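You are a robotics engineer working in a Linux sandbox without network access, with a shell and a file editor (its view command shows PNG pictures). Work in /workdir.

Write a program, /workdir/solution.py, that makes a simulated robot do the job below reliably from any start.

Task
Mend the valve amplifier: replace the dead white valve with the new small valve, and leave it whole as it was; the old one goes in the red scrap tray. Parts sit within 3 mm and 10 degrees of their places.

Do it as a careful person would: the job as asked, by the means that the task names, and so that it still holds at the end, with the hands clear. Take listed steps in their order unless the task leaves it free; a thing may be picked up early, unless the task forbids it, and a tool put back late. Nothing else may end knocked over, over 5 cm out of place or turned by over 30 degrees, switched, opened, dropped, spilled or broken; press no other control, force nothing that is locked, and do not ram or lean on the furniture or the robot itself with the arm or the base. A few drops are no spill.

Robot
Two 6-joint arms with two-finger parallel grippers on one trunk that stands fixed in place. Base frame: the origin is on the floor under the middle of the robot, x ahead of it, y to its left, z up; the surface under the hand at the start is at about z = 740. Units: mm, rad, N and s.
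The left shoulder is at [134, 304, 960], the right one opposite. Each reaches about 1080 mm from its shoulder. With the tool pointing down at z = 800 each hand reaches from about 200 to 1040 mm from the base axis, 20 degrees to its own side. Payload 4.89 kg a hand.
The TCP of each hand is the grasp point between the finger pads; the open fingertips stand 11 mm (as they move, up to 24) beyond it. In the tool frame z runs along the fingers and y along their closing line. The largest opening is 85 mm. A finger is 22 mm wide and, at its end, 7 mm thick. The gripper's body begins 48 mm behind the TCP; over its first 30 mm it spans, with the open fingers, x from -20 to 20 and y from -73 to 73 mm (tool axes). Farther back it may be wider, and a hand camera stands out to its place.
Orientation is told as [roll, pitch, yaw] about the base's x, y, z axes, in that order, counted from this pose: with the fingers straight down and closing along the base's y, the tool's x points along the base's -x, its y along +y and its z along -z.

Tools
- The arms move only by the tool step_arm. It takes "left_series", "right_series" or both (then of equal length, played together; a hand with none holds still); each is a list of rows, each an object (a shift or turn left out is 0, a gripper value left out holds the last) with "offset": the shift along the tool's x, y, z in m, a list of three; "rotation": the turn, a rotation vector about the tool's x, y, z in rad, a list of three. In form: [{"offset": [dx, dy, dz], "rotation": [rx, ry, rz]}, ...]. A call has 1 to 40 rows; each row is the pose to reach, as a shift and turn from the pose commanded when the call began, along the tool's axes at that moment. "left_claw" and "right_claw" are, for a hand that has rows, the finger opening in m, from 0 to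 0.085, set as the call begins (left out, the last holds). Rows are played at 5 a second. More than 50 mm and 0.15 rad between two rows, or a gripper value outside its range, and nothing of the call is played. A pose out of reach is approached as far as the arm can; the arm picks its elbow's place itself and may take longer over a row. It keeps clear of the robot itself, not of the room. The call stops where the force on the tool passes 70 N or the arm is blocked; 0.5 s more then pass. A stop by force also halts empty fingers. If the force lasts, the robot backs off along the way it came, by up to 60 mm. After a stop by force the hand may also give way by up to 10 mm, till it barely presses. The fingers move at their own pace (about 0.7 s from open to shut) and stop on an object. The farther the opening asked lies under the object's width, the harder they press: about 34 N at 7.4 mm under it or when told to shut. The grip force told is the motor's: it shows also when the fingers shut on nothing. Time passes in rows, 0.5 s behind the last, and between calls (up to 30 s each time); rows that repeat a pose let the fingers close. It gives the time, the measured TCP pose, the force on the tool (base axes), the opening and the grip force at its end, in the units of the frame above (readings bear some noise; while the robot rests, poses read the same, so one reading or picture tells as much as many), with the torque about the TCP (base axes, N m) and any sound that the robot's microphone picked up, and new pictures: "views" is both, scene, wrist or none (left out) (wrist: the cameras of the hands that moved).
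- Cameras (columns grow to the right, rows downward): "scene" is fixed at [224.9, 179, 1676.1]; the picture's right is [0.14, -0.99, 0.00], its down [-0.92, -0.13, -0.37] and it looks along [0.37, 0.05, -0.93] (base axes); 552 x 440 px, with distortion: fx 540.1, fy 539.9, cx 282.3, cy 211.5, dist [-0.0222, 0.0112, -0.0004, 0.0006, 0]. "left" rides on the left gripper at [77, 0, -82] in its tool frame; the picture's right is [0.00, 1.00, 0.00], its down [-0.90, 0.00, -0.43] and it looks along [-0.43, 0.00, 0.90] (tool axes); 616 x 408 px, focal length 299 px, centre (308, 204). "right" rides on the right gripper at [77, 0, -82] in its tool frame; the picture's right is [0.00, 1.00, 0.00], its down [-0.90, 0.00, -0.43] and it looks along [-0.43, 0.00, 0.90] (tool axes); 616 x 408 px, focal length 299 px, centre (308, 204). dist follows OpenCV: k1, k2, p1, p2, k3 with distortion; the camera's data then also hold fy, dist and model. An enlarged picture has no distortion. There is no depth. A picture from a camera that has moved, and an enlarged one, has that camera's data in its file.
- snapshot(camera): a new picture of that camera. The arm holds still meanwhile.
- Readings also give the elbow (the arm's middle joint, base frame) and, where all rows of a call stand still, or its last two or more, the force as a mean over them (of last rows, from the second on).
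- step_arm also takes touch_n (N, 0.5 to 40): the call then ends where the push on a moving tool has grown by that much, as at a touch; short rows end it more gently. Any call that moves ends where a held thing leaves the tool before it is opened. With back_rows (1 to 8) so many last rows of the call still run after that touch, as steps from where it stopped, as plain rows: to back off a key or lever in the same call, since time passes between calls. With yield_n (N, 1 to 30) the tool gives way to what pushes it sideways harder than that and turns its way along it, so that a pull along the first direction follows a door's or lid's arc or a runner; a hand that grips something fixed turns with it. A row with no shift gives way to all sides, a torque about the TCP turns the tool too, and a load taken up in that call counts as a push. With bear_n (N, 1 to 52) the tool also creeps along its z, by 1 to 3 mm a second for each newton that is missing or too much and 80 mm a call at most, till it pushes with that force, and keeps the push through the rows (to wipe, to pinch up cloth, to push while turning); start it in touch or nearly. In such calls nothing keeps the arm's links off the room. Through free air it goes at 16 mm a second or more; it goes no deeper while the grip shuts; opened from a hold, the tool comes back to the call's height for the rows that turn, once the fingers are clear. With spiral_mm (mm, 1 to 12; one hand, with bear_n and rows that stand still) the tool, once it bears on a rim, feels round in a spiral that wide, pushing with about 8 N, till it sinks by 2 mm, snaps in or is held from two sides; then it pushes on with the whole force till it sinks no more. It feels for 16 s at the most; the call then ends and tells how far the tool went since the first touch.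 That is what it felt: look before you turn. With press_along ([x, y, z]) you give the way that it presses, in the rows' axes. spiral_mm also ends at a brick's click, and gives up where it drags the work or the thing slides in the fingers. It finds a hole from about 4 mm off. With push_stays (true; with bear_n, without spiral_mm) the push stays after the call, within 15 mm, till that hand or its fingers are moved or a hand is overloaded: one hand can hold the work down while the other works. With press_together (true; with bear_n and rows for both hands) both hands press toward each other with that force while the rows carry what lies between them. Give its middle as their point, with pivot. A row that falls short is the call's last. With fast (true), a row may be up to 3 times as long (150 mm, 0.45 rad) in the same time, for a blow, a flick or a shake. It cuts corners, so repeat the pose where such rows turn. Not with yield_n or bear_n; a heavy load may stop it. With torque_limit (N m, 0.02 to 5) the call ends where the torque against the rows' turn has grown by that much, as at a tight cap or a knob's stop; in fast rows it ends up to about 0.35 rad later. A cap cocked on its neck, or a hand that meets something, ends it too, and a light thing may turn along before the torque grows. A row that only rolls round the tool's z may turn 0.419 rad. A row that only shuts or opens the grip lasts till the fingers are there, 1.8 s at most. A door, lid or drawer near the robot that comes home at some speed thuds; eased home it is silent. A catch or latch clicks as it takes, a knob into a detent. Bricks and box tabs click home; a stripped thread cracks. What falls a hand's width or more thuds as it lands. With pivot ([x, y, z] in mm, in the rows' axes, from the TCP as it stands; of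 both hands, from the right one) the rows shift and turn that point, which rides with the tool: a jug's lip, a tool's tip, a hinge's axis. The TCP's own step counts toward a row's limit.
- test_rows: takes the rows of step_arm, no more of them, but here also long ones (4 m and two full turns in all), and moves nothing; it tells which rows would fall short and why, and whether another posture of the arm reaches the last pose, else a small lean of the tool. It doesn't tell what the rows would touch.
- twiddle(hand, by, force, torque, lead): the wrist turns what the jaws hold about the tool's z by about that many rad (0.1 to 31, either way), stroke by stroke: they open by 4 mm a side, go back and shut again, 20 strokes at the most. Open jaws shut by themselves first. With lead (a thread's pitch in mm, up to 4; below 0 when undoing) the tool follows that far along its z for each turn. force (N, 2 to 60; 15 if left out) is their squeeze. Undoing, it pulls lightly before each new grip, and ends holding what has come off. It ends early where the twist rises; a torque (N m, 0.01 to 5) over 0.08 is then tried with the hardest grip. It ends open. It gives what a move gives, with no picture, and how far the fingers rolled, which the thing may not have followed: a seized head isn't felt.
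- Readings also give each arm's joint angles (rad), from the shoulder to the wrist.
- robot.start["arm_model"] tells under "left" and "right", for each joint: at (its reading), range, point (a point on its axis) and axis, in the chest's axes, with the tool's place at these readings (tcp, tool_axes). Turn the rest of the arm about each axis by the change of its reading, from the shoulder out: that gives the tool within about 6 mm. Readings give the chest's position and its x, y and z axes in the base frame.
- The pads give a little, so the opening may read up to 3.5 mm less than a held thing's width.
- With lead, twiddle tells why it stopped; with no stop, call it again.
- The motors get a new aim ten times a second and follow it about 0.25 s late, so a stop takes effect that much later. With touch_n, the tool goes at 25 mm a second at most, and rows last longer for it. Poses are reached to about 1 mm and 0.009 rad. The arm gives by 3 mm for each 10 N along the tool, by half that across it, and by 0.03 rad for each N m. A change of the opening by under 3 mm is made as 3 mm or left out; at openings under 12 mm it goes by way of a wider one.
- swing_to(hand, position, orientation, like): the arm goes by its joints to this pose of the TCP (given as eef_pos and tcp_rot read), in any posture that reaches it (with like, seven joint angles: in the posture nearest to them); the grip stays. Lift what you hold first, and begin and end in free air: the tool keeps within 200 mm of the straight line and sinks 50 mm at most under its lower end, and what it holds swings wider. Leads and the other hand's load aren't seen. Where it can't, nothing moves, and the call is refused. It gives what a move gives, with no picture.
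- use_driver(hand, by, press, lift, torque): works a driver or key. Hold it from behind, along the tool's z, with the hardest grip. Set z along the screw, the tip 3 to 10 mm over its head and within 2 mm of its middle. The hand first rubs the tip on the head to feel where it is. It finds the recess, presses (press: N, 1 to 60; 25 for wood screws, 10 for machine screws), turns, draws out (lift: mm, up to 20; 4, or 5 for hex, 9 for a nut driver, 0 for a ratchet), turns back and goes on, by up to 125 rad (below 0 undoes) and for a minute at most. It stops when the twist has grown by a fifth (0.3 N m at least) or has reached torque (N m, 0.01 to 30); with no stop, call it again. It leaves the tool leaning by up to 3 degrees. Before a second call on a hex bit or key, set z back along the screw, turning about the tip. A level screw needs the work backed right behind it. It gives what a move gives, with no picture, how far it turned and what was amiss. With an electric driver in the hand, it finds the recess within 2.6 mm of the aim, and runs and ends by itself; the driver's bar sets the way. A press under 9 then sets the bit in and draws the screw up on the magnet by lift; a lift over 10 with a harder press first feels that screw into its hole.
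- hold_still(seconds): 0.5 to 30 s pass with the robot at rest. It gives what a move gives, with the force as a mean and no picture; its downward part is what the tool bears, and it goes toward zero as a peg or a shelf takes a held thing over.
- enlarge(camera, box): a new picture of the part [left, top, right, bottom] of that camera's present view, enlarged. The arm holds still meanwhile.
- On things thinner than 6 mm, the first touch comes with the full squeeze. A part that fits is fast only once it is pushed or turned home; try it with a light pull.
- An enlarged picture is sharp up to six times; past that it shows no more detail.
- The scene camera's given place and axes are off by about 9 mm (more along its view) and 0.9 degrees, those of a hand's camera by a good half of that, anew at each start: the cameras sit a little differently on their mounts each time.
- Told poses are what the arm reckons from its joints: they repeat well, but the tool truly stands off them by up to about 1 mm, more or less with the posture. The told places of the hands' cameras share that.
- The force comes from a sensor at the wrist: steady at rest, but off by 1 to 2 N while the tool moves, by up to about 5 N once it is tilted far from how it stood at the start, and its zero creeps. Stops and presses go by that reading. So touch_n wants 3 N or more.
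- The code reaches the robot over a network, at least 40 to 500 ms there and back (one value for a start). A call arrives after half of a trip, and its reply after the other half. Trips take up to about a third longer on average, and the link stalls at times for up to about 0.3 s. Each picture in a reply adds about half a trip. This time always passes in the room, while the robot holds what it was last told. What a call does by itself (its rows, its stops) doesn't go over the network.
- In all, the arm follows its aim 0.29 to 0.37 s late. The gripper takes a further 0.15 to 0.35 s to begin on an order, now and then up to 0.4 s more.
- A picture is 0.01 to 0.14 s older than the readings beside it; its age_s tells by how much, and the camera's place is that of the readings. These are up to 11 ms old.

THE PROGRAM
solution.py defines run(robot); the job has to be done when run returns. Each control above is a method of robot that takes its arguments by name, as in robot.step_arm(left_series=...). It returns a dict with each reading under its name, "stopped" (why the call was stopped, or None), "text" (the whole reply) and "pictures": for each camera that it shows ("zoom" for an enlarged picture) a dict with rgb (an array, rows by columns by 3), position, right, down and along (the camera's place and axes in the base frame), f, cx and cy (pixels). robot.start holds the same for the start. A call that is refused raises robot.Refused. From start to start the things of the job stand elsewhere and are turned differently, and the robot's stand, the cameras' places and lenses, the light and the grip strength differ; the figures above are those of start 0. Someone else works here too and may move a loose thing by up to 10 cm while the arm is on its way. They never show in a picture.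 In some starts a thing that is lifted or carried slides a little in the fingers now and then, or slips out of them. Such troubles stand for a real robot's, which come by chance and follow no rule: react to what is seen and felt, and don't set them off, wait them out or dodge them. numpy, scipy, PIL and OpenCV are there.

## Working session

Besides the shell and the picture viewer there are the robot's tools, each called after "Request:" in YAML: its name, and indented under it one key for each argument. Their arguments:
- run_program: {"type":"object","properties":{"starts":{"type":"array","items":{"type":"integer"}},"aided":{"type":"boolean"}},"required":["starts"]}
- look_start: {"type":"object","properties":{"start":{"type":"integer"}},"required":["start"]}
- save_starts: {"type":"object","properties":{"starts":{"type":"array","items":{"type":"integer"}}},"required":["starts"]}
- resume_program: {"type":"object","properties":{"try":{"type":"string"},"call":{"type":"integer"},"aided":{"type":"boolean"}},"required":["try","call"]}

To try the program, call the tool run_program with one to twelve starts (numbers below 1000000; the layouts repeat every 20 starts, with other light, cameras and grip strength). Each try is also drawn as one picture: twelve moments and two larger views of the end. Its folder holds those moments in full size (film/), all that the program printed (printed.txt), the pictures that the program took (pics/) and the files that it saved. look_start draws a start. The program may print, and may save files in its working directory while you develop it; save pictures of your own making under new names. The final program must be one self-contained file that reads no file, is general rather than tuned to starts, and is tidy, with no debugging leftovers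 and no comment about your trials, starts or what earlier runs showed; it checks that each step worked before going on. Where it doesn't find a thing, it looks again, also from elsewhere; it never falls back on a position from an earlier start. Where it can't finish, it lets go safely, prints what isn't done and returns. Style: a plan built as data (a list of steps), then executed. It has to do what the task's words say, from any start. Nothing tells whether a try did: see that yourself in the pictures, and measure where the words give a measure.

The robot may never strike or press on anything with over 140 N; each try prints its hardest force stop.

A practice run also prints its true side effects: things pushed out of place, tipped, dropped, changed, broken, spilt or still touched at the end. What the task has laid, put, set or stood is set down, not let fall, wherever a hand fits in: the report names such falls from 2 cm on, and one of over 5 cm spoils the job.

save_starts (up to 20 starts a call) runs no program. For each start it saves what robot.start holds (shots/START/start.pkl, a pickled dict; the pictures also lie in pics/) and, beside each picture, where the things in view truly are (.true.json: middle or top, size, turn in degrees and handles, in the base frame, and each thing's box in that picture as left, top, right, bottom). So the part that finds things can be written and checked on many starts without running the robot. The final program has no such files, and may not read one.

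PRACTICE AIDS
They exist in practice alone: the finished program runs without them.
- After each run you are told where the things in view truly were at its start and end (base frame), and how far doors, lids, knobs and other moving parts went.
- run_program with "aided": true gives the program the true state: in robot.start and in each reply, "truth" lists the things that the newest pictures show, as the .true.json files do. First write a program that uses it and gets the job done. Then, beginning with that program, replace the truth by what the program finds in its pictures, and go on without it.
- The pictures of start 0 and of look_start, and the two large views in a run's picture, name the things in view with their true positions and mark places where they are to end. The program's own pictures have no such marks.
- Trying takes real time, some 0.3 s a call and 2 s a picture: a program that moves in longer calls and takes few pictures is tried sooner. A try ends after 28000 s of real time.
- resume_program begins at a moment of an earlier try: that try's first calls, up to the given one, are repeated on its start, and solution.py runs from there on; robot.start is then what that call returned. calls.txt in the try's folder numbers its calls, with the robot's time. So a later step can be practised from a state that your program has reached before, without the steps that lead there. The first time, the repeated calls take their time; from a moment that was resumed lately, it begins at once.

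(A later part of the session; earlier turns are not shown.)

Request:
run_program:
  starts: [200,201,202,203,205,210]
  aided: true

```text
start 200: the program ran to its end; ended at 541 s after 231 calls; force stops 0; side effects: none; picture: runs/024_start200/film.png
truly, at the start (base frame, mm): big power valve middle [575.0, 332.0, 848.0], turned -90.0 degrees; big power valve middle [575.0, 392.0, 848.0], turned -90.0 degrees; new small valve middle [561.0, 504.0, 756.0], turned -46.0 degrees; blue shielding can middle [575.0, 215.0, 841.0], turned -90.0 degrees; dead white valve middle [575.0, 215.0, 839.0], turned -90.0 degrees; scrap tray top [541.0, 18.0, 744.0], turned -101.0 degrees; valve block middle [705.0, 521.0, 751.0], turned -90.0 degrees; red scrap tray middle [541.0, 18.0, 756.0], turned -101.0 degrees; valve amplifier chassis middle [606.0, 270.0, 803.0], turned -90.0 degrees; red jack plug middle [544.0, -111.0, 747.0], turned 179.0 degrees; yellow jack plug middle [588.0, -93.0, 747.0], turned 179.0 degrees; green jack plug middle [632.0, -109.0, 747.0], turned 179.0 degrees; purple jack plug middle [676.0, -99.0, 747.0], turned 179.0 degrees
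truly, at the end (base frame, mm): big power valve middle [575.0, 332.0, 848.0], turned -90.0 degrees; big power valve middle [575.0, 392.0, 848.0], turned -90.0 degrees; new small valve middle [575.0, 215.0, 839.0], turned -91.0 degrees; blue shielding can middle [575.0, 215.0, 841.0], turned -90.0 degrees; dead white valve middle [541.0, 16.0, 760.0], turned 80.0 degrees; scrap tray top [541.0, 18.0, 744.0], turned -101.0 degrees; valve amplifier chassis middle [606.0, 270.0, 803.0], turned -90.0 degrees; red jack plug middle [544.0, -111.0, 747.0], turned 179.0 degrees
x: DROP dead valve
lay the dead valve in the red tray: the dead valve has slipped out of the fingers
x: DROP new valve
push the new valve home: the new valve has slipped out of the fingers
push the new valve home: the new valve is not where it was
x: DROP new valve
push the new valve home: the new valve has slipped out of the fingers
The valve is replaced.

start 201: the program ran to its end; ended at 498 s after 224 calls; force stops 0; side effects: none; picture: runs/024_start201/film.png
truly, at the start (base frame, mm): big power valve middle [825.0, 232.0, 848.0], turned -90.0 degrees; big power valve middle [825.0, 292.0, 848.0], turned -90.0 degrees; new small valve middle [772.0, 471.0, 756.0], turned 113.0 degrees; blue shielding can middle [825.0, 115.0, 841.0], turned -90.0 degrees; dead white valve middle [825.0, 115.0, 839.0], turned -90.0 degrees; scrap tray top [773.0, -78.0, 744.0], turned -92.0 degrees; red scrap tray middle [773.0, -78.0, 756.0], turned -92.0 degrees
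truly, at the end (base frame, mm): big power valve middle [825.0, 232.0, 848.0], turned -90.0 degrees; big power valve middle [825.0, 292.0, 848.0], turned -90.0 degrees; new small valve middle [825.0, 115.0, 839.0], turned -90.0 degrees; blue shielding can middle [825.0, 115.0, 841.0], turned 177.0 degrees; dead white valve middle [773.0, -70.0, 760.0], turned 93.0 degrees; scrap tray top [773.0, -78.0, 744.0], turned -92.0 degrees; valve block middle [832.0, 394.0, 751.0], turned -98.0 degrees; valve amplifier chassis middle [856.0, 170.0, 803.0], turned -90.0 degrees
x: DROP can
take the can off and stand it aside: the can has slipped out of the fingers
x: DROP new valve
stand the new valve in its block: the new valve has slipped out of the fingers
x: DROP new valve
push the new valve home: the new valve's stripe is not to be seen
put the can back on: the can stood upside down
The valve is replaced.

start 202: the program ran to its end; ended at 539 s after 253 calls; force stops 0; side effects: none; picture: runs/024_start202/film.png
truly, at the start (base frame, mm): big power valve middle [725.0, 332.0, 848.0], turned -90.0 degrees; big power valve middle [725.0, 392.0, 848.0], turned -90.0 degrees; new small valve middle [882.0, 558.0, 756.0], turned 102.0 degrees; blue shielding can middle [725.0, 215.0, 841.0], turned -90.0 degrees; dead white valve middle [725.0, 215.0, 839.0], turned -90.0 degrees; scrap tray top [733.0, 14.0, 744.0], turned -81.0 degrees; red scrap tray middle [733.0, 14.0, 756.0], turned -81.0 degrees; red jack plug middle [694.0, -111.0, 747.0], turned 179.0 degrees; valve block middle [626.0, 505.0, 751.0], turned -84.0 degrees; yellow jack plug middle [738.0, -93.0, 747.0], turned 179.0 degrees; green jack plug middle [782.0, -109.0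, 747.0], turned 179.0 degrees; purple jack plug middle [826.0, -99.0, 747.0], turned 179.0 degrees
truly, at the end (base frame, mm): big power valve middle [725.0, 333.0, 848.0], turned -91.0 degrees; big power valve middle [725.0, 392.0, 848.0], turned -90.0 degrees; new small valve middle [725.0, 215.0, 839.0], turned -89.0 degrees; blue shielding can middle [725.0, 215.0, 841.0], turned 120.0 degrees; dead white valve middle [730.0, 22.0, 760.0], turned 101.0 degrees; scrap tray top [733.0, 14.0, 744.0], turned -81.0 degrees; valve block middle [626.0, 505.0, 751.0], turned -84.0 degrees; valve amplifier chassis middle [756.0, 270.0, 803.0], turned -90.0 degrees
x: DROP new valve
x: DROP new valve
stand the new valve in its block: the new valve has slipped out of the fingers
stand the new valve in its block: the hand has no room at the new valve
stand the new valve in its block: the new valve is not where it was
stand the new valve in its block: the hand has no room at the new valve
x: DROP new valve
put the can back on: the can has slipped out of the fingers
put the can back on: the can stood upside down
The valve is replaced.

start 203: the program ran to its end; ended at 517 s after 249 calls; force stops 0; side effects: none; picture: runs/024_start203/film.png
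truly, at the start (base frame, mm): big power valve middle [625.0, 332.0, 848.0], turned -90.0 degrees; big power valve middle [625.0, 392.0, 848.0], turned -90.0 degrees; new small valve middle [721.0, 613.0, 756.0], turned 40.0 degrees; blue shielding can middle [625.0, 215.0, 841.0], turned -90.0 degrees; dead white valve middle [625.0, 215.0, 839.0], turned -90.0 degrees; scrap tray top [566.0, 22.0, 744.0], turned -100.0 degrees; red scrap tray middle [566.0, 22.0, 756.0], turned -100.0 degrees; red jack plug middle [594.0, -111.0, 747.0], turned 179.0 degrees; yellow jack plug middle [638.0, -93.0, 747.0], turned 179.0 degrees; valve block middle [633.0, 497.0, 751.0], turned -82.0 degrees; green jack plug middle [682.0, -109.0, 747.0], turned 179.0 degrees; purple jack plug middle [726.0, -99.0, 747.0], turned 179.0 degrees; valve amplifier chassis middle [656.0, 270.0, 803.0], turned -90.0 degrees
truly, at the end (base frame, mm): big power valve middle [625.0, 332.0, 848.0], turned -90.0 degrees; big power valve middle [625.0, 392.0, 848.0], turned -90.0 degrees; new small valve middle [625.0, 215.0, 839.0], turned -89.0 degrees; blue shielding can middle [625.0, 215.0, 841.0], turned 120.0 degrees; dead white valve middle [567.0, 22.0, 760.0], turned 82.0 degrees; scrap tray top [566.0, 22.0, 744.0], turned -100.0 degrees; valve block middle [633.0, 497.0, 751.0], turned -82.0 degrees; valve amplifier chassis middle [656.0, 270.0, 803.0], turned -90.0 degrees
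x: DROP new valve
stand the new valve in its block: the new valve has slipped out of the fingers
x: DROP can
put the can back on: the can has slipped out of the fingers
x: DROP can
put the can back on: the can has slipped out of the fingers
put the can back on: the can stood upside down
put the can back on: the part was held awkwardly
The valve is replaced.

start 205: the program ran to its end; ended at 1676 s after 694 calls; force stops 0; side effects: none; picture: runs/024_start205/film.png
truly, at the start (base frame, mm): big power valve middle [675.0, 232.0, 848.0], turned -90.0 degrees; big power valve middle [675.0, 292.0, 848.0], turned -90.0 degrees; new small valve middle [771.0, 514.0, 756.0], turned 62.0 degrees; blue shielding can middle [675.0, 115.0, 841.0], turned -90.0 degrees; dead white valve middle [675.0, 115.0, 839.0], turned -90.0 degrees; scrap tray top [674.0, -74.0, 744.0], turned -84.0 degrees; red scrap tray middle [674.0, -74.0, 756.0], turned -84.0 degrees; red jack plug middle [644.0, -211.0, 747.0], turned 179.0 degrees
truly, at the end (base frame, mm): big power valve middle [671.0, 206.0, 848.0], turned -86.0 degrees; big power valve middle [666.0, 266.0, 848.0], turned -86.0 degrees; new small valve middle [771.0, 514.0, 756.0], turned 62.0 degrees; blue shielding can middle [524.0, 160.0, 786.0], turned -90.0 degrees; dead white valve middle [679.0, 89.0, 840.0], turned -88.0 degrees; scrap tray top [674.0, -74.0, 744.0], turned -84.0 degrees; green jack plug middle [732.0, -209.0, 747.0], turned 179.0 degrees; purple jack plug middle [776.0, -199.0, 747.0], turned 179.0 degrees; yellow jack plug middle [688.0, -193.0, 747.0], turned 179.0 degrees; red scrap tray middle [674.0, -74.0, 756.0], turned -84.0 degrees; red jack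 plug middle [644.0, -211.0, 747.0], turned 179.0 degrees; pedalboard middle [908.0, -410.0, 781.0], turned -90.0 degrees; valve leaflet middle [961.0, 85.0, 873.0], turned -99.0 degrees; valve amplifier chassis middle [706.0, 147.0, 803.0], turned -86.0 degrees; patch plan card middle [1069.0, -410.0, 883.0], turned -90.0 degrees
x: DROP can
take the can off and stand it aside: the can has slipped out of the fingers
x: DROP can
take the can off and stand it aside: the can found no footing
x: DROP dead valve
lay the dead valve in the red tray: the dead valve has slipped out of the fingers
lay the dead valve in the red tray: the dead valve is not to be seen
lay the dead valve in the red tray: the dead valve is not to be seen
lay the dead valve in the red tray: the dead valve is not to be seen
lay the dead valve in the red tray: the dead valve is not to be seen
lay the dead valve in the red tray: the dead valve is not to be seen
lay the dead valve in the red tray: the dead valve is not to be seen
lay the dead valve in the red tray: the dead valve is not to be seen
lay the dead valve in the red tray: the dead valve is not to be seen
lay the dead valve in the red tray: the dead valve is not to be seen
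Not done: lay the dead valve in the red tray; see where the block is now; stand the new valve in its block; push the new valve home; put the can back on; see that the dead valve is still in the tray; draw the hand back

start 210: the program ran to its end; ended at 317 s after 171 calls; force stops 0; side effects: none; picture: runs/024_start210/film.png
truly, at the start (base frame, mm): big power valve middle [825.0, 232.0, 848.0], turned -90.0 degrees; big power valve middle [825.0, 292.0, 848.0], turned -90.0 degrees; new small valve middle [679.0, 409.0, 756.0], turned 68.0 degrees; blue shielding can middle [825.0, 115.0, 841.0], turned -90.0 degrees; dead white valve middle [825.0, 115.0, 839.0], turned -90.0 degrees; scrap tray top [822.0, -74.0, 744.0], turned -78.0 degrees; red jack plug middle [794.0, -211.0, 747.0], turned 179.0 degrees; red scrap tray middle [822.0, -74.0, 756.0], turned -78.0 degrees; yellow jack plug middle [838.0, -193.0, 747.0], turned 179.0 degrees; green jack plug middle [882.0, -209.0, 747.0], turned 179.0 degrees; purple jack plug middle [926.0, -199.0, 747.0], turned 179.0 degrees
truly, at the end (base frame, mm): big power valve middle [825.0, 232.0, 848.0], turned -90.0 degrees; big power valve middle [825.0, 292.0, 848.0], turned -90.0 degrees; new small valve middle [825.0, 115.0, 839.0], turned -91.0 degrees; blue shielding can middle [825.0, 115.0, 841.0], turned -90.0 degrees; dead white valve middle [822.0, -74.0, 760.0], turned 106.0 degrees; scrap tray top [822.0, -74.0, 744.0], turned -78.0 degrees; valve amplifier chassis middle [856.0, 170.0, 803.0], turned -90.0 degrees; valve block middle [912.0, 426.0, 751.0], turned -60.0 degrees
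x: DROP can
x: DROP can
put the can back on: the can has slipped out of the fingers
The valve is replaced.
```

```bash
cd /workdir && grep -n "STEP take the can" runs/024_start205/log.txt | head -1; awk '/STEP take the can/{f=1} f' runs/024_start205/log.txt | grep -v "  search" | cut -c1-200 | head -120
```

```text
68:[ 23  44.4] STEP take the can off and stand it aside
[ 23  44.4] STEP take the can off and stand it aside
[ 24  48.5]   arm 13 {'left_claw': 0.057} [674.7, 115.1, 918.0] [-0.001, 0.0, 0.0] F [0.7, 0.2, 0.6] o 57.1  
[ 24  48.5]  reach cost 0.04 [675.2 115.8 918. ] z[   0    0 -100] x[-100    0    0] cpu 0.1
[ 25  48.5]   align 11 0.91 [675.5 116.1 794.3] z[  0   0 100] x[-100    0    0]
[ 25  48.5]   align 11 0.83 [675.3 116.1 795.1] z[  0   0 100] x[-100    0    0]
[ 25  48.5]  note can socket mid [675.5 116.1 840.3] z[  0.   0. 100.]
[ 26  49.9]   arm 2 {} [675.6, 115.9, 903.2] [-0.001, 0.0, 0.0] F [-0.2, -0.2, 1.3] o 57.1  
[ 27  52.5]   arm 9 {'touch_n': 10} [675.7, 116.1, 862.8] [-0.001, 0.0, 0.0] F [0.2, 0.3, 0.5] o 57.1  
[ 28  54.5]   arm 3 {'left_claw': 0.03} [675.8, 116.2, 862.8] [0.0, 0.0, 0.0] F [0.1, 0.7, 0.4] o 40.3  
[ 28  54.5]  held can in tool [ 0.3 -0.  68.5] z[   0    0 -100] x[100   0   0]
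[ 29  54.5]   align 12 0.95 [676.  115.9 794.5] z[  0   0 100] x[-100    0    0]
[ 29  54.5]  held can in tool [-0.2 -0.3 68.3] z[   0    0 -100] x[100   0   0]
[ 30  57.4]   arm 9 {} [675.3, 116.1, 902.7] [-0.001, 0.0, 0.0] F [0.4, -0.2, 0.0] o 40.3  pop
[ 30  57.4]    truth blue shielding can [675.0, 115.0, 881.0] -90.0 0
[ 30  57.4] INJECT can [675.7 115.7 880.4]
[ 31  58.6]   arm 2 {'left_claw': 0.0503} [675.9, 116.0, 926.4] [-0.001, 0.0, 0.0] F [0.2, 0.4, 0.5] o 50.8  
[ 31  58.6]    truth blue shielding can [675.0, 115.0, 842.0] -90.0 0
[ 32  60.6]   arm 6 {'left_claw': 0.03} [675.2, 116.0, 962.7] [-0.001, 0.0, 0.0] F [0.2, 0.3, -0.3] o 29.6  
[ 32  60.6]  note can lost mid [675.6 115.6 940.4] z[  0.   0. 100.]
[ 33  62.4]   arm 2 {'left_claw': 0.057} [674.9, 116.0, 1012.3] [-0.001, 0.0, 0.0] F [1.1, 0.2, 0.5] o 57.5  
[ 33  62.4] PRINT take the can off and stand it aside: the can has slipped out of the fingers
[ 33  62.4] STEP take the can off and stand it aside
[ 33  62.4]  note can lost mid [675.6 115.6 940.4] z[  0.   0. 100.]
[ 34  64.7]   arm 5 {'left_claw': 0.085} [682.0, 116.6, 1034.7] [0.0, 0.351, -0.002] F [1.2, -0.6, 0.6] o 85.3  
[ 34  64.7]  reach cost 3.06 [ 681.7  116.3 1034.7] z[-34   0 -94] x[-94   0  34] cpu 0.5
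[ 36  68.7]   arm 5 {'left_claw': 0.085} [643.2, 117.4, 928.2] [-0.002, -0.052, 0.0] F [0.6, -0.4, 0.9] o 85.3  
[ 36  68.7]  reach cost 0.89 [643.6 116.8 928.1] z[   5    0 -100] x[-100    0   -5] cpu 0.1
[ 37  68.7]   align 14 0.89 [676.2 115.7 795. ] z[  0   0 100] x[100   2   0]
[ 37  68.7]   pinpoint 14 rim 0.83 +0.27 [676.2 115.7 795. ]
[ 37  68.7]  note can loose mid [676.2 115.7 841. ] z[  0.   0. 100.]
[ 38  70.4]   arm 3 {'left_claw': 0.057} [676.3, 116.1, 917.7] [0.002, 0.0, 0.0] F [0.6, -0.2, 0.9] o 57.1  
[ 38  70.4]  reach cost 0.02 [676.2 115.7 918. ] z[   0    0 -100] x[-100    0    0] cpu 0.0
[ 39  70.4]   align 15 0.90 [675.8 115.6 795. ] z[  0   0 100] x[-100    0    0]
[ 39  70.4]   align 15 0.91 [675.6 115.6 795.5] z[  0   0 100] x[-100    0    0]
[ 39  70.4]  note can loose mid [675.6 115.6 841.5] z[  0.   0. 100.]
[ 40  71.9]   arm 2 {} [675.5, 114.8, 903.7] [0.002, 0.0, 0.0] F [0.5, 0.4, 1.0] o 57.1  
[ 41  74.5]   arm 9 {'touch_n': 10} [676.0, 115.6, 863.6] [0.002, 0.0, 0.0] F [0.5, 0.0, 2.0] o 57.1  
[ 42  76.4]   arm 3 {'left_claw': 0.03} [675.9, 115.6, 863.8] [0.002, 0.0, 0.0] F [0.4, 0.1, 2.2] o 40.3  
[ 42  76.4]    truth blue shielding can [675.0, 114.0, 842.0] -90.0 0
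[ 42  76.4]  held can in tool [ 0.3 -0.  68.3] z[   0    0 -100] x[100   0   0]
[ 43  76.4]   align 16 0.97 [676.  115.4 795.7] z[  1   0 100] x[-100    0    1]
[ 43  76.4]  held can in tool [-0.1 -0.4 68.1] z[  -1    0 -100] x[100   0  -1]
[ 44  80.3]   arm 14 {} [675.6, 115.4, 962.7] [0.002, 0.0, 0.0] F [0.1, 0.0, 0.0] o 40.3  
[ 44  80.3]    truth blue shielding can [675.0, 114.0, 934.0] -90.0 1
[ 45  83.3]   arm 11 {} [524.9, 161.5, 867.1] [-0.003, -0.009, 0.0] F [0.4, -0.9, 1.3] o 40.3  
[ 45  83.3]    truth blue shielding can [524.0, 161.0, 838.0] -90.0 0
[ 45  83.3] INJECT can [525.6 161.1 845. ]
[ 46  84.5]   arm 2 {'left_claw': 0.0503} [524.0, 161.2, 843.4] [-0.003, -0.009, 0.0] F [0.2, -0.8, 0.3] o 50.8  
[ 46  84.5]    truth blue shielding can [524.0, 160.0, 786.0] -90.0 0
[ 47  86.1]   arm 4 {'left_claw': 0.03} [525.0, 161.4, 843.3] [-0.003, -0.009, 0.0] F [0.5, -0.4, 0.8] o 40.3  
[ 47  86.1]  reach cost 0.06 [524.6 161.1 843.1] z[   1    0 -100] x[-100    0   -1] cpu 0.1
[ 48  86.1]   align 17 0.74 [522.  160.8 750.2] z[  5   0 100] x[-100    0    5]
[ 48  86.1]  held can in tool [ 3.8 -0.4 93.1] z[  -6    0 -100] x[100   0  -6]
[ 49  87.8]   arm 2 {} [523.8, 161.5, 853.4] [0.003, -0.056, 0.0] F [0.1, -0.1, 0.7] o 40.3  
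[ 49  87.8]    truth blue shielding can [526.0, 161.0, 796.0] -90.0 3
[ 50  89.5]   arm 18 {'touch_n': 5} [523.8, 161.3, 844.3] [0.003, -0.056, 0.0] F [0.7, -0.3, 1.4] o 40.3 stopped in row 5 (left hand): the force on the tool changed by as much as was asked; the comman
[ 50  89.5]    truth blue shielding can [525.0, 161.0, 787.0] -90.0 3
[ 51  90.8]   arm 3 {} [523.6, 161.7, 869.4] [0.003, -0.056, 0.0] F [-0.1, -0.4, 0.3] o 40.3  
[ 51  90.8]    truth blue shielding can [525.0, 161.0, 812.0] -90.0 2
[ 51  90.8] PRINT take the can off and stand it aside: the can found no footing
[ 51  90.8] STEP take the can off and stand it aside
[ 52  92.2]   arm 3 {} [523.9, 161.4, 868.2] [-0.003, -0.064, 0.0] F [0.3, -0.1, 0.8] o 40.3  
[ 52  92.2]    truth blue shielding can [526.0, 160.0, 811.0] -90.0 3
[ 52  92.2]  reach cost 0.00 [523.5 161.1 868.1] z[   6    0 -100] x[-100    0   -6] cpu 0.0
[ 53  92.2]   align 18 0.92 [529.3 160.8 763.4] z[ -5   0 100] x[-100    0   -5]
[ 53  92.2]  held can in tool [  1.3  -0.3 104.9] z[  -2    0 -100] x[100   0  -2]
[ 54  94.0]   arm 2 {} [524.3, 161.3, 868.1] [0.0, -0.017, 0.0] F [0.2, -0.4, 0.2] o 40.3  
[ 54  94.0]    truth blue shielding can [524.0, 161.0, 811.0] -90.0 0
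[ 55  97.2]   arm 18 {'touch_n': 5} [525.0, 160.7, 843.6] [0.0, -0.019, 0.0] F [0.3, -1.1, 1.8] o 40.3 stopped in row 13 (left hand): the force on the tool changed by as much as was asked; the command
[ 55  97.2]    truth blue shielding can [524.0, 160.0, 786.0] -90.0 0
[ 56  99.0]   arm 3 {'left_claw': 0.051} [524.9, 160.7, 843.6] [0.0, -0.019, 0.0] F [0.0, -1.0, 1.5] o 50.8  
[ 56  99.0]  note can standing mid [525.2 160.8 786. ] z[  0.   0. 100.]
[ 57 101.2]   arm 7 {} [523.9, 160.8, 898.4] [0.0, -0.018, 0.0] F [0.9, -0.1, 0.3] o 50.8  
[ 58 101.2]   align 19 0.85 [524.3 160.7 739.4] z[  0   0 100] x[-100    0    0]
[ 58 101.2]   align 19 0.86 [524.  160.7 740.3] z[  0   0 100] x[-100    0    0]
[ 58 101.2]  note can standing mid [524.3 160.7 785.4] z[  0.   0. 100.]
[ 58 101.2] STEP find the way round that the socket is keyed
[ 59 103.6]   arm 6 {'left_claw': 0.085} [660.9, 116.4, 890.9] [-0.005, -0.248, 0.0] F [-0.8, -0.2, 0.5] o 85.3  
[ 59 103.6]  reach cost 0.02 [661.1 116.3 891. ] z[ 25   0 -97] x[-97   0 -25] cpu 0.0
[ 60 103.6]   align 20 0.88 [675.6 116.  796.2] z[  0   0 100] x[-100    0    0]
[ 60 103.6]   align 20 0.87 [675.1 116.  797. ] z[  0   0 100] x[-100    0    0]
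[ 60 103.6]   stripe 20 1.21 -179.9
[ 60 103.6]  note dead valve socket mid [675.2 115.8 839. ] z[  0.   0. 100.]
[ 60 103.6] STEP lay the dead valve in the red tray
[ 61 107.0]   arm 11 {'left_claw': 0.085} [696.4, -70.4, 875.2] [0.004, 0.351, 0.002] F [2.0, -0.3, 0.9] o 85.3  
[ 61 107.0]  reach cost 0.12 [696.1 -70.1 875.5] z[-34   0 -94] x[-94   0  34] cpu 0.1
[ 62 107.0]   pinpoint 21 floor 0.83 +0.00 [675.3 -73.5 740. ]
[ 63 114.5]   arm 13 {'left_claw': 0.048} [634.5, 81.9, 894.3] [0.005, -0.873, 0.691] F [-3.0, 0.2, 2.4] o 48.3  
[ 63 114.5]  reach cost 1.94 [634.6  81.6 894.5] z[ 59  49 -64] x[-49 -41 -77] cpu 3.7
[ 64 115.7]   arm 2 {} [643.3, 88.9, 885.3] [0.005, -0.871, 0.691] F [-3.5, 0.8, 2.9] o 48.3  
[ 65 118.2]   arm 9 {'touch_n': 10} [667.3, 108.5, 858.9] [-0.007, -0.873, 0.709] F [-3.3, 0.6, 2.6] o 48.3  
[ 66 120.0]   arm 3 {'left_claw': 0.019} [667.2, 108.6, 858.8] [-0.005, -0.873, 0.707] F [-3.7, 1.1, 2.0] o 28.8  pop
[ 66 120.0]  held dead valve in tool [41.2 -0.  48.6] z[-77   0 -64] x[ 49  65 -59]
[ 67 120.0]   align 22 1.00 [677.4 116.4 796.6] z[ -1   0 100] x[-100    0   -1]
[ 67 120.0]  held dead valve in tool [39.4 -0.4 49.9] z[-76   0 -65] x[ 50  65 -58]
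[ 68 122.1]   arm 5 {} [667.2, 108.8, 870.1] [-0.007, -0.871, 0.709] F [-2.9, 0.2, 1.9] o 28.8  
[ 68 122.1]    truth dead white valve [675.0, 115.0, 850.0] -90.0 0
[ 68 122.1] INJECT dead valve [677.  116.4 850.8]
[ 69 123.9]   arm 2 {'left_claw': 0.038799999999999994} [667.4, 108.6, 874.9] [-0.007, -0.873, 0.708] F [-2.4, 0.5, 1.6] o 38.4  
[ 69 123.9]    truth dead white valve [675.0, 115.0, 840.0] -90.0 0
[ 70 125.5]   arm 4 {'left_claw': 0.019} [667.1, 108.8, 883.9] [-0.007, -0.871, 0.708] F [-3.4, -0.1, 1.2] o 28.8  
[ 70 125.5]    truth dead white valve [675.0, 115.0, 842.0] -90.0 0
[ 71 128.8]   arm 36 {} [663.2, 36.7, 883.9] [0.765, -0.222, -0.846] F [-2.8, 0.8, 1.8] o 18.5 stopped in row 12 (left hand): the held thing left the tool; the commanded pose is now the measured one 
[ 71 128.8]    truth dead white valve [679.0, 89.0, 840.0] -88.0 0
[ 71 128.8]  note dead valve lost mid [672.3  48.8 866.7] z[  9. -78.  62.]
[ 72 129.9]   arm 2 {'left_claw': 0.048} [662.9, 36.5, 933.9] [0.765, -0.221, -0.848] F [-3.4, 0.0, 0.8] o 48.3  
[ 72 129.9] PRINT lay the dead valve in the red tray: the dead valve has slipped out of the fingers
[ 72 129.9] STEP lay the dead valve in the red tray
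[ 73 133.2]   arm 12 {'left_claw': 0.085} [696.1, -72.9, 875.4] [-0.002, 0.351, 0.0] F [2.7, -0.3, 0.6] o 85.3  
[ 73 133.2]  reach cost 0.14 [696.6 -72.9 875.5] z[-34   0 -94] x[-94   0  34] cpu 0.0
[ 74 133.2]   pinpoint 23 floor 0.80 +0.00 [675.1 -73.7 740. ]
[ 74 133.2]  note dead valve lost mid [672.3  48.8 866.7] z[  9. -78.  62.]
[ 75 135.9]   arm 7 {'left_claw': 0.085} [678.6, 49.4, 1034.5] [-0.002, 0.349, 0.0] F [1.9, 0.4, 0.1] o 85.3  
[ 75 135.9]  reach cost 0.03 [ 678.4   49.5 1034.7] z[-34   0 -94] x[-94   0  34] cpu 0.0
[ 77 144.1]   arm 8 {'left_claw': 0.085} [672.0, -113.6, 895.3] [0.004, 0.352, 0.002] F [2.0, 0.2, 0.3] o 85.3  
[ 77 144.1]  reach cost 0.03 [ 672.4 -113.6  895.5] z[-34   0 -94] x[-94   0  34] cpu 0.0
[ 78 144.1]   align 25 0.27 [599.1 -44.5 760. ] z[   7 -100    0] x[  0   0 100]
[ 78 144.1]   align 25 0.38 [ 633.6 -135.1  760. ] z[-11  99   0] x[  0   0 100]
[ 78 144.1]   pinpoint 25 base 0.77 -0.14 [614.2 -84.  760. ]
[ 79 148.7]   arm 15 {'left_claw': 0.085} [681.2, 396.6, 1034.6] [0.002, 0.351, 0.002] F [2.2, -0.2, 0.1] o 85.3  
```

```bash
cd /workdir && f(){ grep -v "  search\|  align\| reach \|STEP" runs/$1/log.txt | grep -B$3 -A$4 -m$5 "$2" | cut -c1-170; echo ------; }; f 024_start200 "PRINT.*not where" 26 3 1; f 024_start202 "PRINT.*no room" 6 2 2; f 024_start203 "PRINT.*awkward" 22 1 1
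```

```text
[114 264.3]    truth new small valve [704.0, 521.0, 791.0] 169.0 1
[114 264.3]  held new valve in tool [-4.3 -0.  62. ] z[   7    0 -100] x[100   0   7]
[115 264.3]  held new valve in tool [-4.8 -0.1 62. ] z[   8    0 -100] x[100   0   8]
[116 267.6]   arm 9 {} [704.1, 520.2, 839.8] [0.0, 0.072, -1.604] F [-0.6, 0.1, -0.1] o 28.4  
[116 267.6]    truth new small valve [704.0, 521.0, 821.0] 169.0 1
[117 273.6]   arm 24 {} [405.2, 385.5, 888.2] [-0.009, 0.054, -0.578] F [-0.9, -0.2, 0.4] o 28.4  
[117 273.6]    truth new small valve [404.0, 386.0, 869.0] -132.0 1
[117 273.6] INJECT new valve [405.4 385.1 869.1]
[118 275.7]   arm 2 {'left_claw': 0.0384} [405.8, 384.8, 888.3] [-0.007, 0.061, -0.347] F [-0.8, -0.8, 0.8] o 38.3  
[118 275.7]    truth new small valve [368.0, 430.0, 756.0] -143.0 92
[119 280.2]   arm 18 {'left_claw': 0.019} [575.0, 213.9, 888.5] [-0.001, 0.082, 0.001] F [-0.7, -0.8, 0.2] o 19.1  
[119 280.2]  note new valve lost mid [574.9 213.8 869.4] z[  0.   0. 100.]
[120 282.3]   arm 2 {'left_claw': 0.048} [575.1, 213.9, 939.0] [-0.001, 0.082, 0.001] F [-0.9, -0.5, 0.2] o 48.4  
[120 282.3] PRINT push the new valve home: the new valve has slipped out of the fingers
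[120 282.3]  note new valve lost mid [574.9 213.8 869.4] z[  0.   0. 100.]
[121 284.3]   arm 5 {'left_claw': 0.085} [561.6, 214.4, 891.6] [-0.002, -0.25, 0.002] F [-0.8, 0.2, -0.1] o 85.3  
[123 288.0]   arm 11 {'left_claw': 0.085} [570.6, 201.2, 891.2] [-0.002, -0.251, 1.222] F [-0.7, 0.9, 1.3] o 85.3  
[125 293.6]   arm 20 {'left_claw': 0.085} [570.7, 227.0, 891.3] [0.003, -0.25, -1.223] F [-1.6, -0.8, -0.6] o 85.3  
[127 297.9]   arm 12 {'left_claw': 0.085} [581.2, 214.0, 1035.2] [0.0, 0.353, -0.002] F [-0.4, -0.2, 0.4] o 85.3  
[129 306.4]   arm 10 {'left_claw': 0.085} [382.8, 432.4, 891.3] [-0.002, 0.351, -0.002] F [-0.3, -0.9, 1.1] o 85.3  
[130 306.4]   pinpoint 44 base 0.95 +0.31 [369.1 428.4 756. ]
[130 306.4]  note new valve lying mid [369.1 428.4 756. ] z[-60.  80.   0.]
[131 312.8]   arm 19 {'left_claw': 0.048} [345.8, 474.1, 816.1] [0.168, 0.575, 2.314] F [-0.8, -0.4, -2.2] o 48.4  
[131 312.8]    truth new small valve [352.0, 511.0, 756.0] 36.0 92
[132 312.8]   pinpoint 45 base 0.31 -0.38 [367.4 443.3 756. ]
[132 312.8]  note new valve lost mid [369.1 428.4 756. ] z[-60.  80.   0.]
[132 312.8] PRINT push the new valve home: the new valve is not where it was
[132 312.8]  note new valve lost mid [369.1 428.4 756. ] z[-60.  80.   0.]
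[133 318.2]   arm 19 {'left_claw': 0.085} [375.9, 428.3, 1034.6] [0.005, 0.349, 0.002] F [-0.5, -0.9, 1.0] o 85.3  
[135 325.8]   arm 6 {'left_claw': 0.085} [375.2, 510.5, 891.3] [-0.002, 0.349, 0.002] F [-0.3, -0.8, 1.6] o 85.3  
------
[ 91 187.2]   arm 23 {'left_claw': 0.085} [648.8, 505.0, 875.4] [-0.001, 0.349, 0.002] F [0.1, 0.2, -1.0] o 85.1  
[ 92 187.2]   pinpoint 30 hole 0.62 +0.00 [629.5 505.  740. ]
[ 93 189.5]   arm 6 {'left_claw': 0.085} [632.6, 506.0, 1034.4] [0.002, 0.351, 0.002] F [0.6, 0.4, -0.7] o 85.1  
[ 95 196.0]   arm 6 {'left_claw': 0.085} [642.1, 451.3, 891.2] [0.002, 0.351, 0.002] F [0.3, 0.3, -0.9] o 85.1  
[ 96 196.0]   pinpoint 32 base 0.95 +0.21 [624.1 452.  756. ]
[ 96 196.0]  note new valve lying mid [624.1 452.  756. ] z[100.  -7.   0.]
[ 96 196.0] PRINT stand the new valve in its block: the hand has no room at the new valve
[ 96 196.0]  note new valve lost mid [624.1 452.  756. ] z[100.  -7.   0.]
[ 97 202.7]   arm 3 {'left_claw': 0.085} [645.3, 451.5, 891.4] [0.002, 0.351, 0.002] F [0.7, 0.8, -1.0] o 85.1  
--
[100 210.3] PRINT stand the new valve in its block: the new valve is not where it was
[100 210.3]  note new valve lost mid [624.4 451.6 756. ] z[100.  -7.   0.]
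[101 213.2]   arm 8 {'left_claw': 0.085} [629.4, 451.2, 1034.3] [0.003, 0.349, -0.003] F [0.6, 0.6, -0.3] o 85.1  
[103 220.0]   arm 6 {'left_claw': 0.085} [647.5, 450.5, 891.7] [0.0, 0.348, -0.005] F [0.2, 0.3, -0.8] o 85.1  
[104 220.0]   pinpoint 36 base 0.95 +0.19 [624.2 451.8 756. ]
[104 220.0]  note new valve lying mid [624.2 451.8 756. ] z[100.  -7.   0.]
[104 220.0] PRINT stand the new valve in its block: the hand has no room at the new valve
[104 220.0]  note new valve lost mid [624.2 451.8 756. ] z[100.  -7.   0.]
[105 226.6]   arm 3 {'left_claw': 0.085} [645.5, 451.0, 891.8] [0.0, 0.348, -0.005] F [0.9, 0.4, -0.3] o 85.1  
------
[195 404.1]   arm 18 {'left_claw': 0.057} [421.5, 438.2, 809.4] [0.004, 0.701, 2.096] F [-0.3, -2.1, -0.4] o 56.7  
[196 404.1]   pinpoint 64 body 0.85 +0.23 [446.4 394.4 760.5]
[197 405.8]   arm 2 {} [425.5, 429.5, 797.1] [0.003, 0.702, 2.103] F [-0.5, -2.0, -0.5] o 56.7  
[198 408.2]   arm 8 {'touch_n': 10} [439.3, 407.6, 767.3] [0.003, 0.702, 2.103] F [0.0, -2.1, -0.5] o 56.7  
[199 410.3]   arm 3 {'left_claw': 0.03} [439.1, 407.4, 766.6] [-0.002, 0.693, 2.101] F [-0.6, -1.9, -0.7] o 41.3  
[199 410.3]    truth blue shielding can [446.0, 395.0, 761.0] -149.0 90
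[199 410.3]  held can in tool [42.5  0.  43.2] z[-77   0 -64] x[ 64   0 -77]
[200 410.3]  held can in tool [42.9  0.  42.7] z[-78   0 -63] x[ 63   0 -78]
[201 413.2]   arm 9 {} [439.1, 407.2, 806.9] [-0.002, 0.693, 2.101] F [-0.1, -2.3, -0.8] o 41.3  
[201 413.2]    truth blue shielding can [446.0, 395.0, 801.0] -149.0 90
[202 419.9]   arm 29 {} [472.2, 266.1, 835.7] [0.004, -0.892, -1.052] F [-0.3, -2.1, -0.6] o 41.3  
[202 419.9]    truth blue shielding can [477.0, 257.0, 792.0] 61.0 18
[204 426.0]   arm 18 {} [469.0, 383.1, 821.9] [0.005, 0.677, -2.095] F [0.9, -1.4, 0.0] o 40.9  
[204 426.0]    truth blue shielding can [490.0, 421.0, 811.0] -39.0 107
[206 427.8]   arm 2 {} [469.0, 383.0, 821.9] [-0.002, 0.684, -2.098] F [0.9, -1.5, -0.3] o 40.9  
[206 427.8]    truth blue shielding can [490.0, 421.0, 812.0] -39.0 108
[207 430.9]   arm 26 {'touch_n': 5} [469.2, 383.1, 782.9] [-0.002, 0.684, -2.098] F [1.1, -1.4, 0.7] o 40.9 stopped in row 12 (left hand): the force on the tool changed b
[207 430.9]    truth blue shielding can [491.0, 422.0, 773.0] -39.0 107
[208 432.7]   arm 3 {'left_claw': 0.051} [469.0, 383.2, 782.9] [-0.002, 0.684, -2.098] F [0.8, -1.4, 0.3] o 50.8  
[208 432.7]    truth blue shielding can [492.0, 421.0, 761.0] -29.0 90
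[208 432.7]  note can lying mid [476.  395.5 760.5] z[-50. -87.   0.]
[209 435.0]   arm 7 {} [451.5, 353.4, 825.7] [-0.002, 0.684, -2.098] F [1.3, -0.5, 0.5] o 50.8  
[209 435.0] PRINT put the can back on: the part was held awkwardly
[209 435.0]  note can lost mid [476.  395.5 760.5] z[-50. -87.   0.]
------
```

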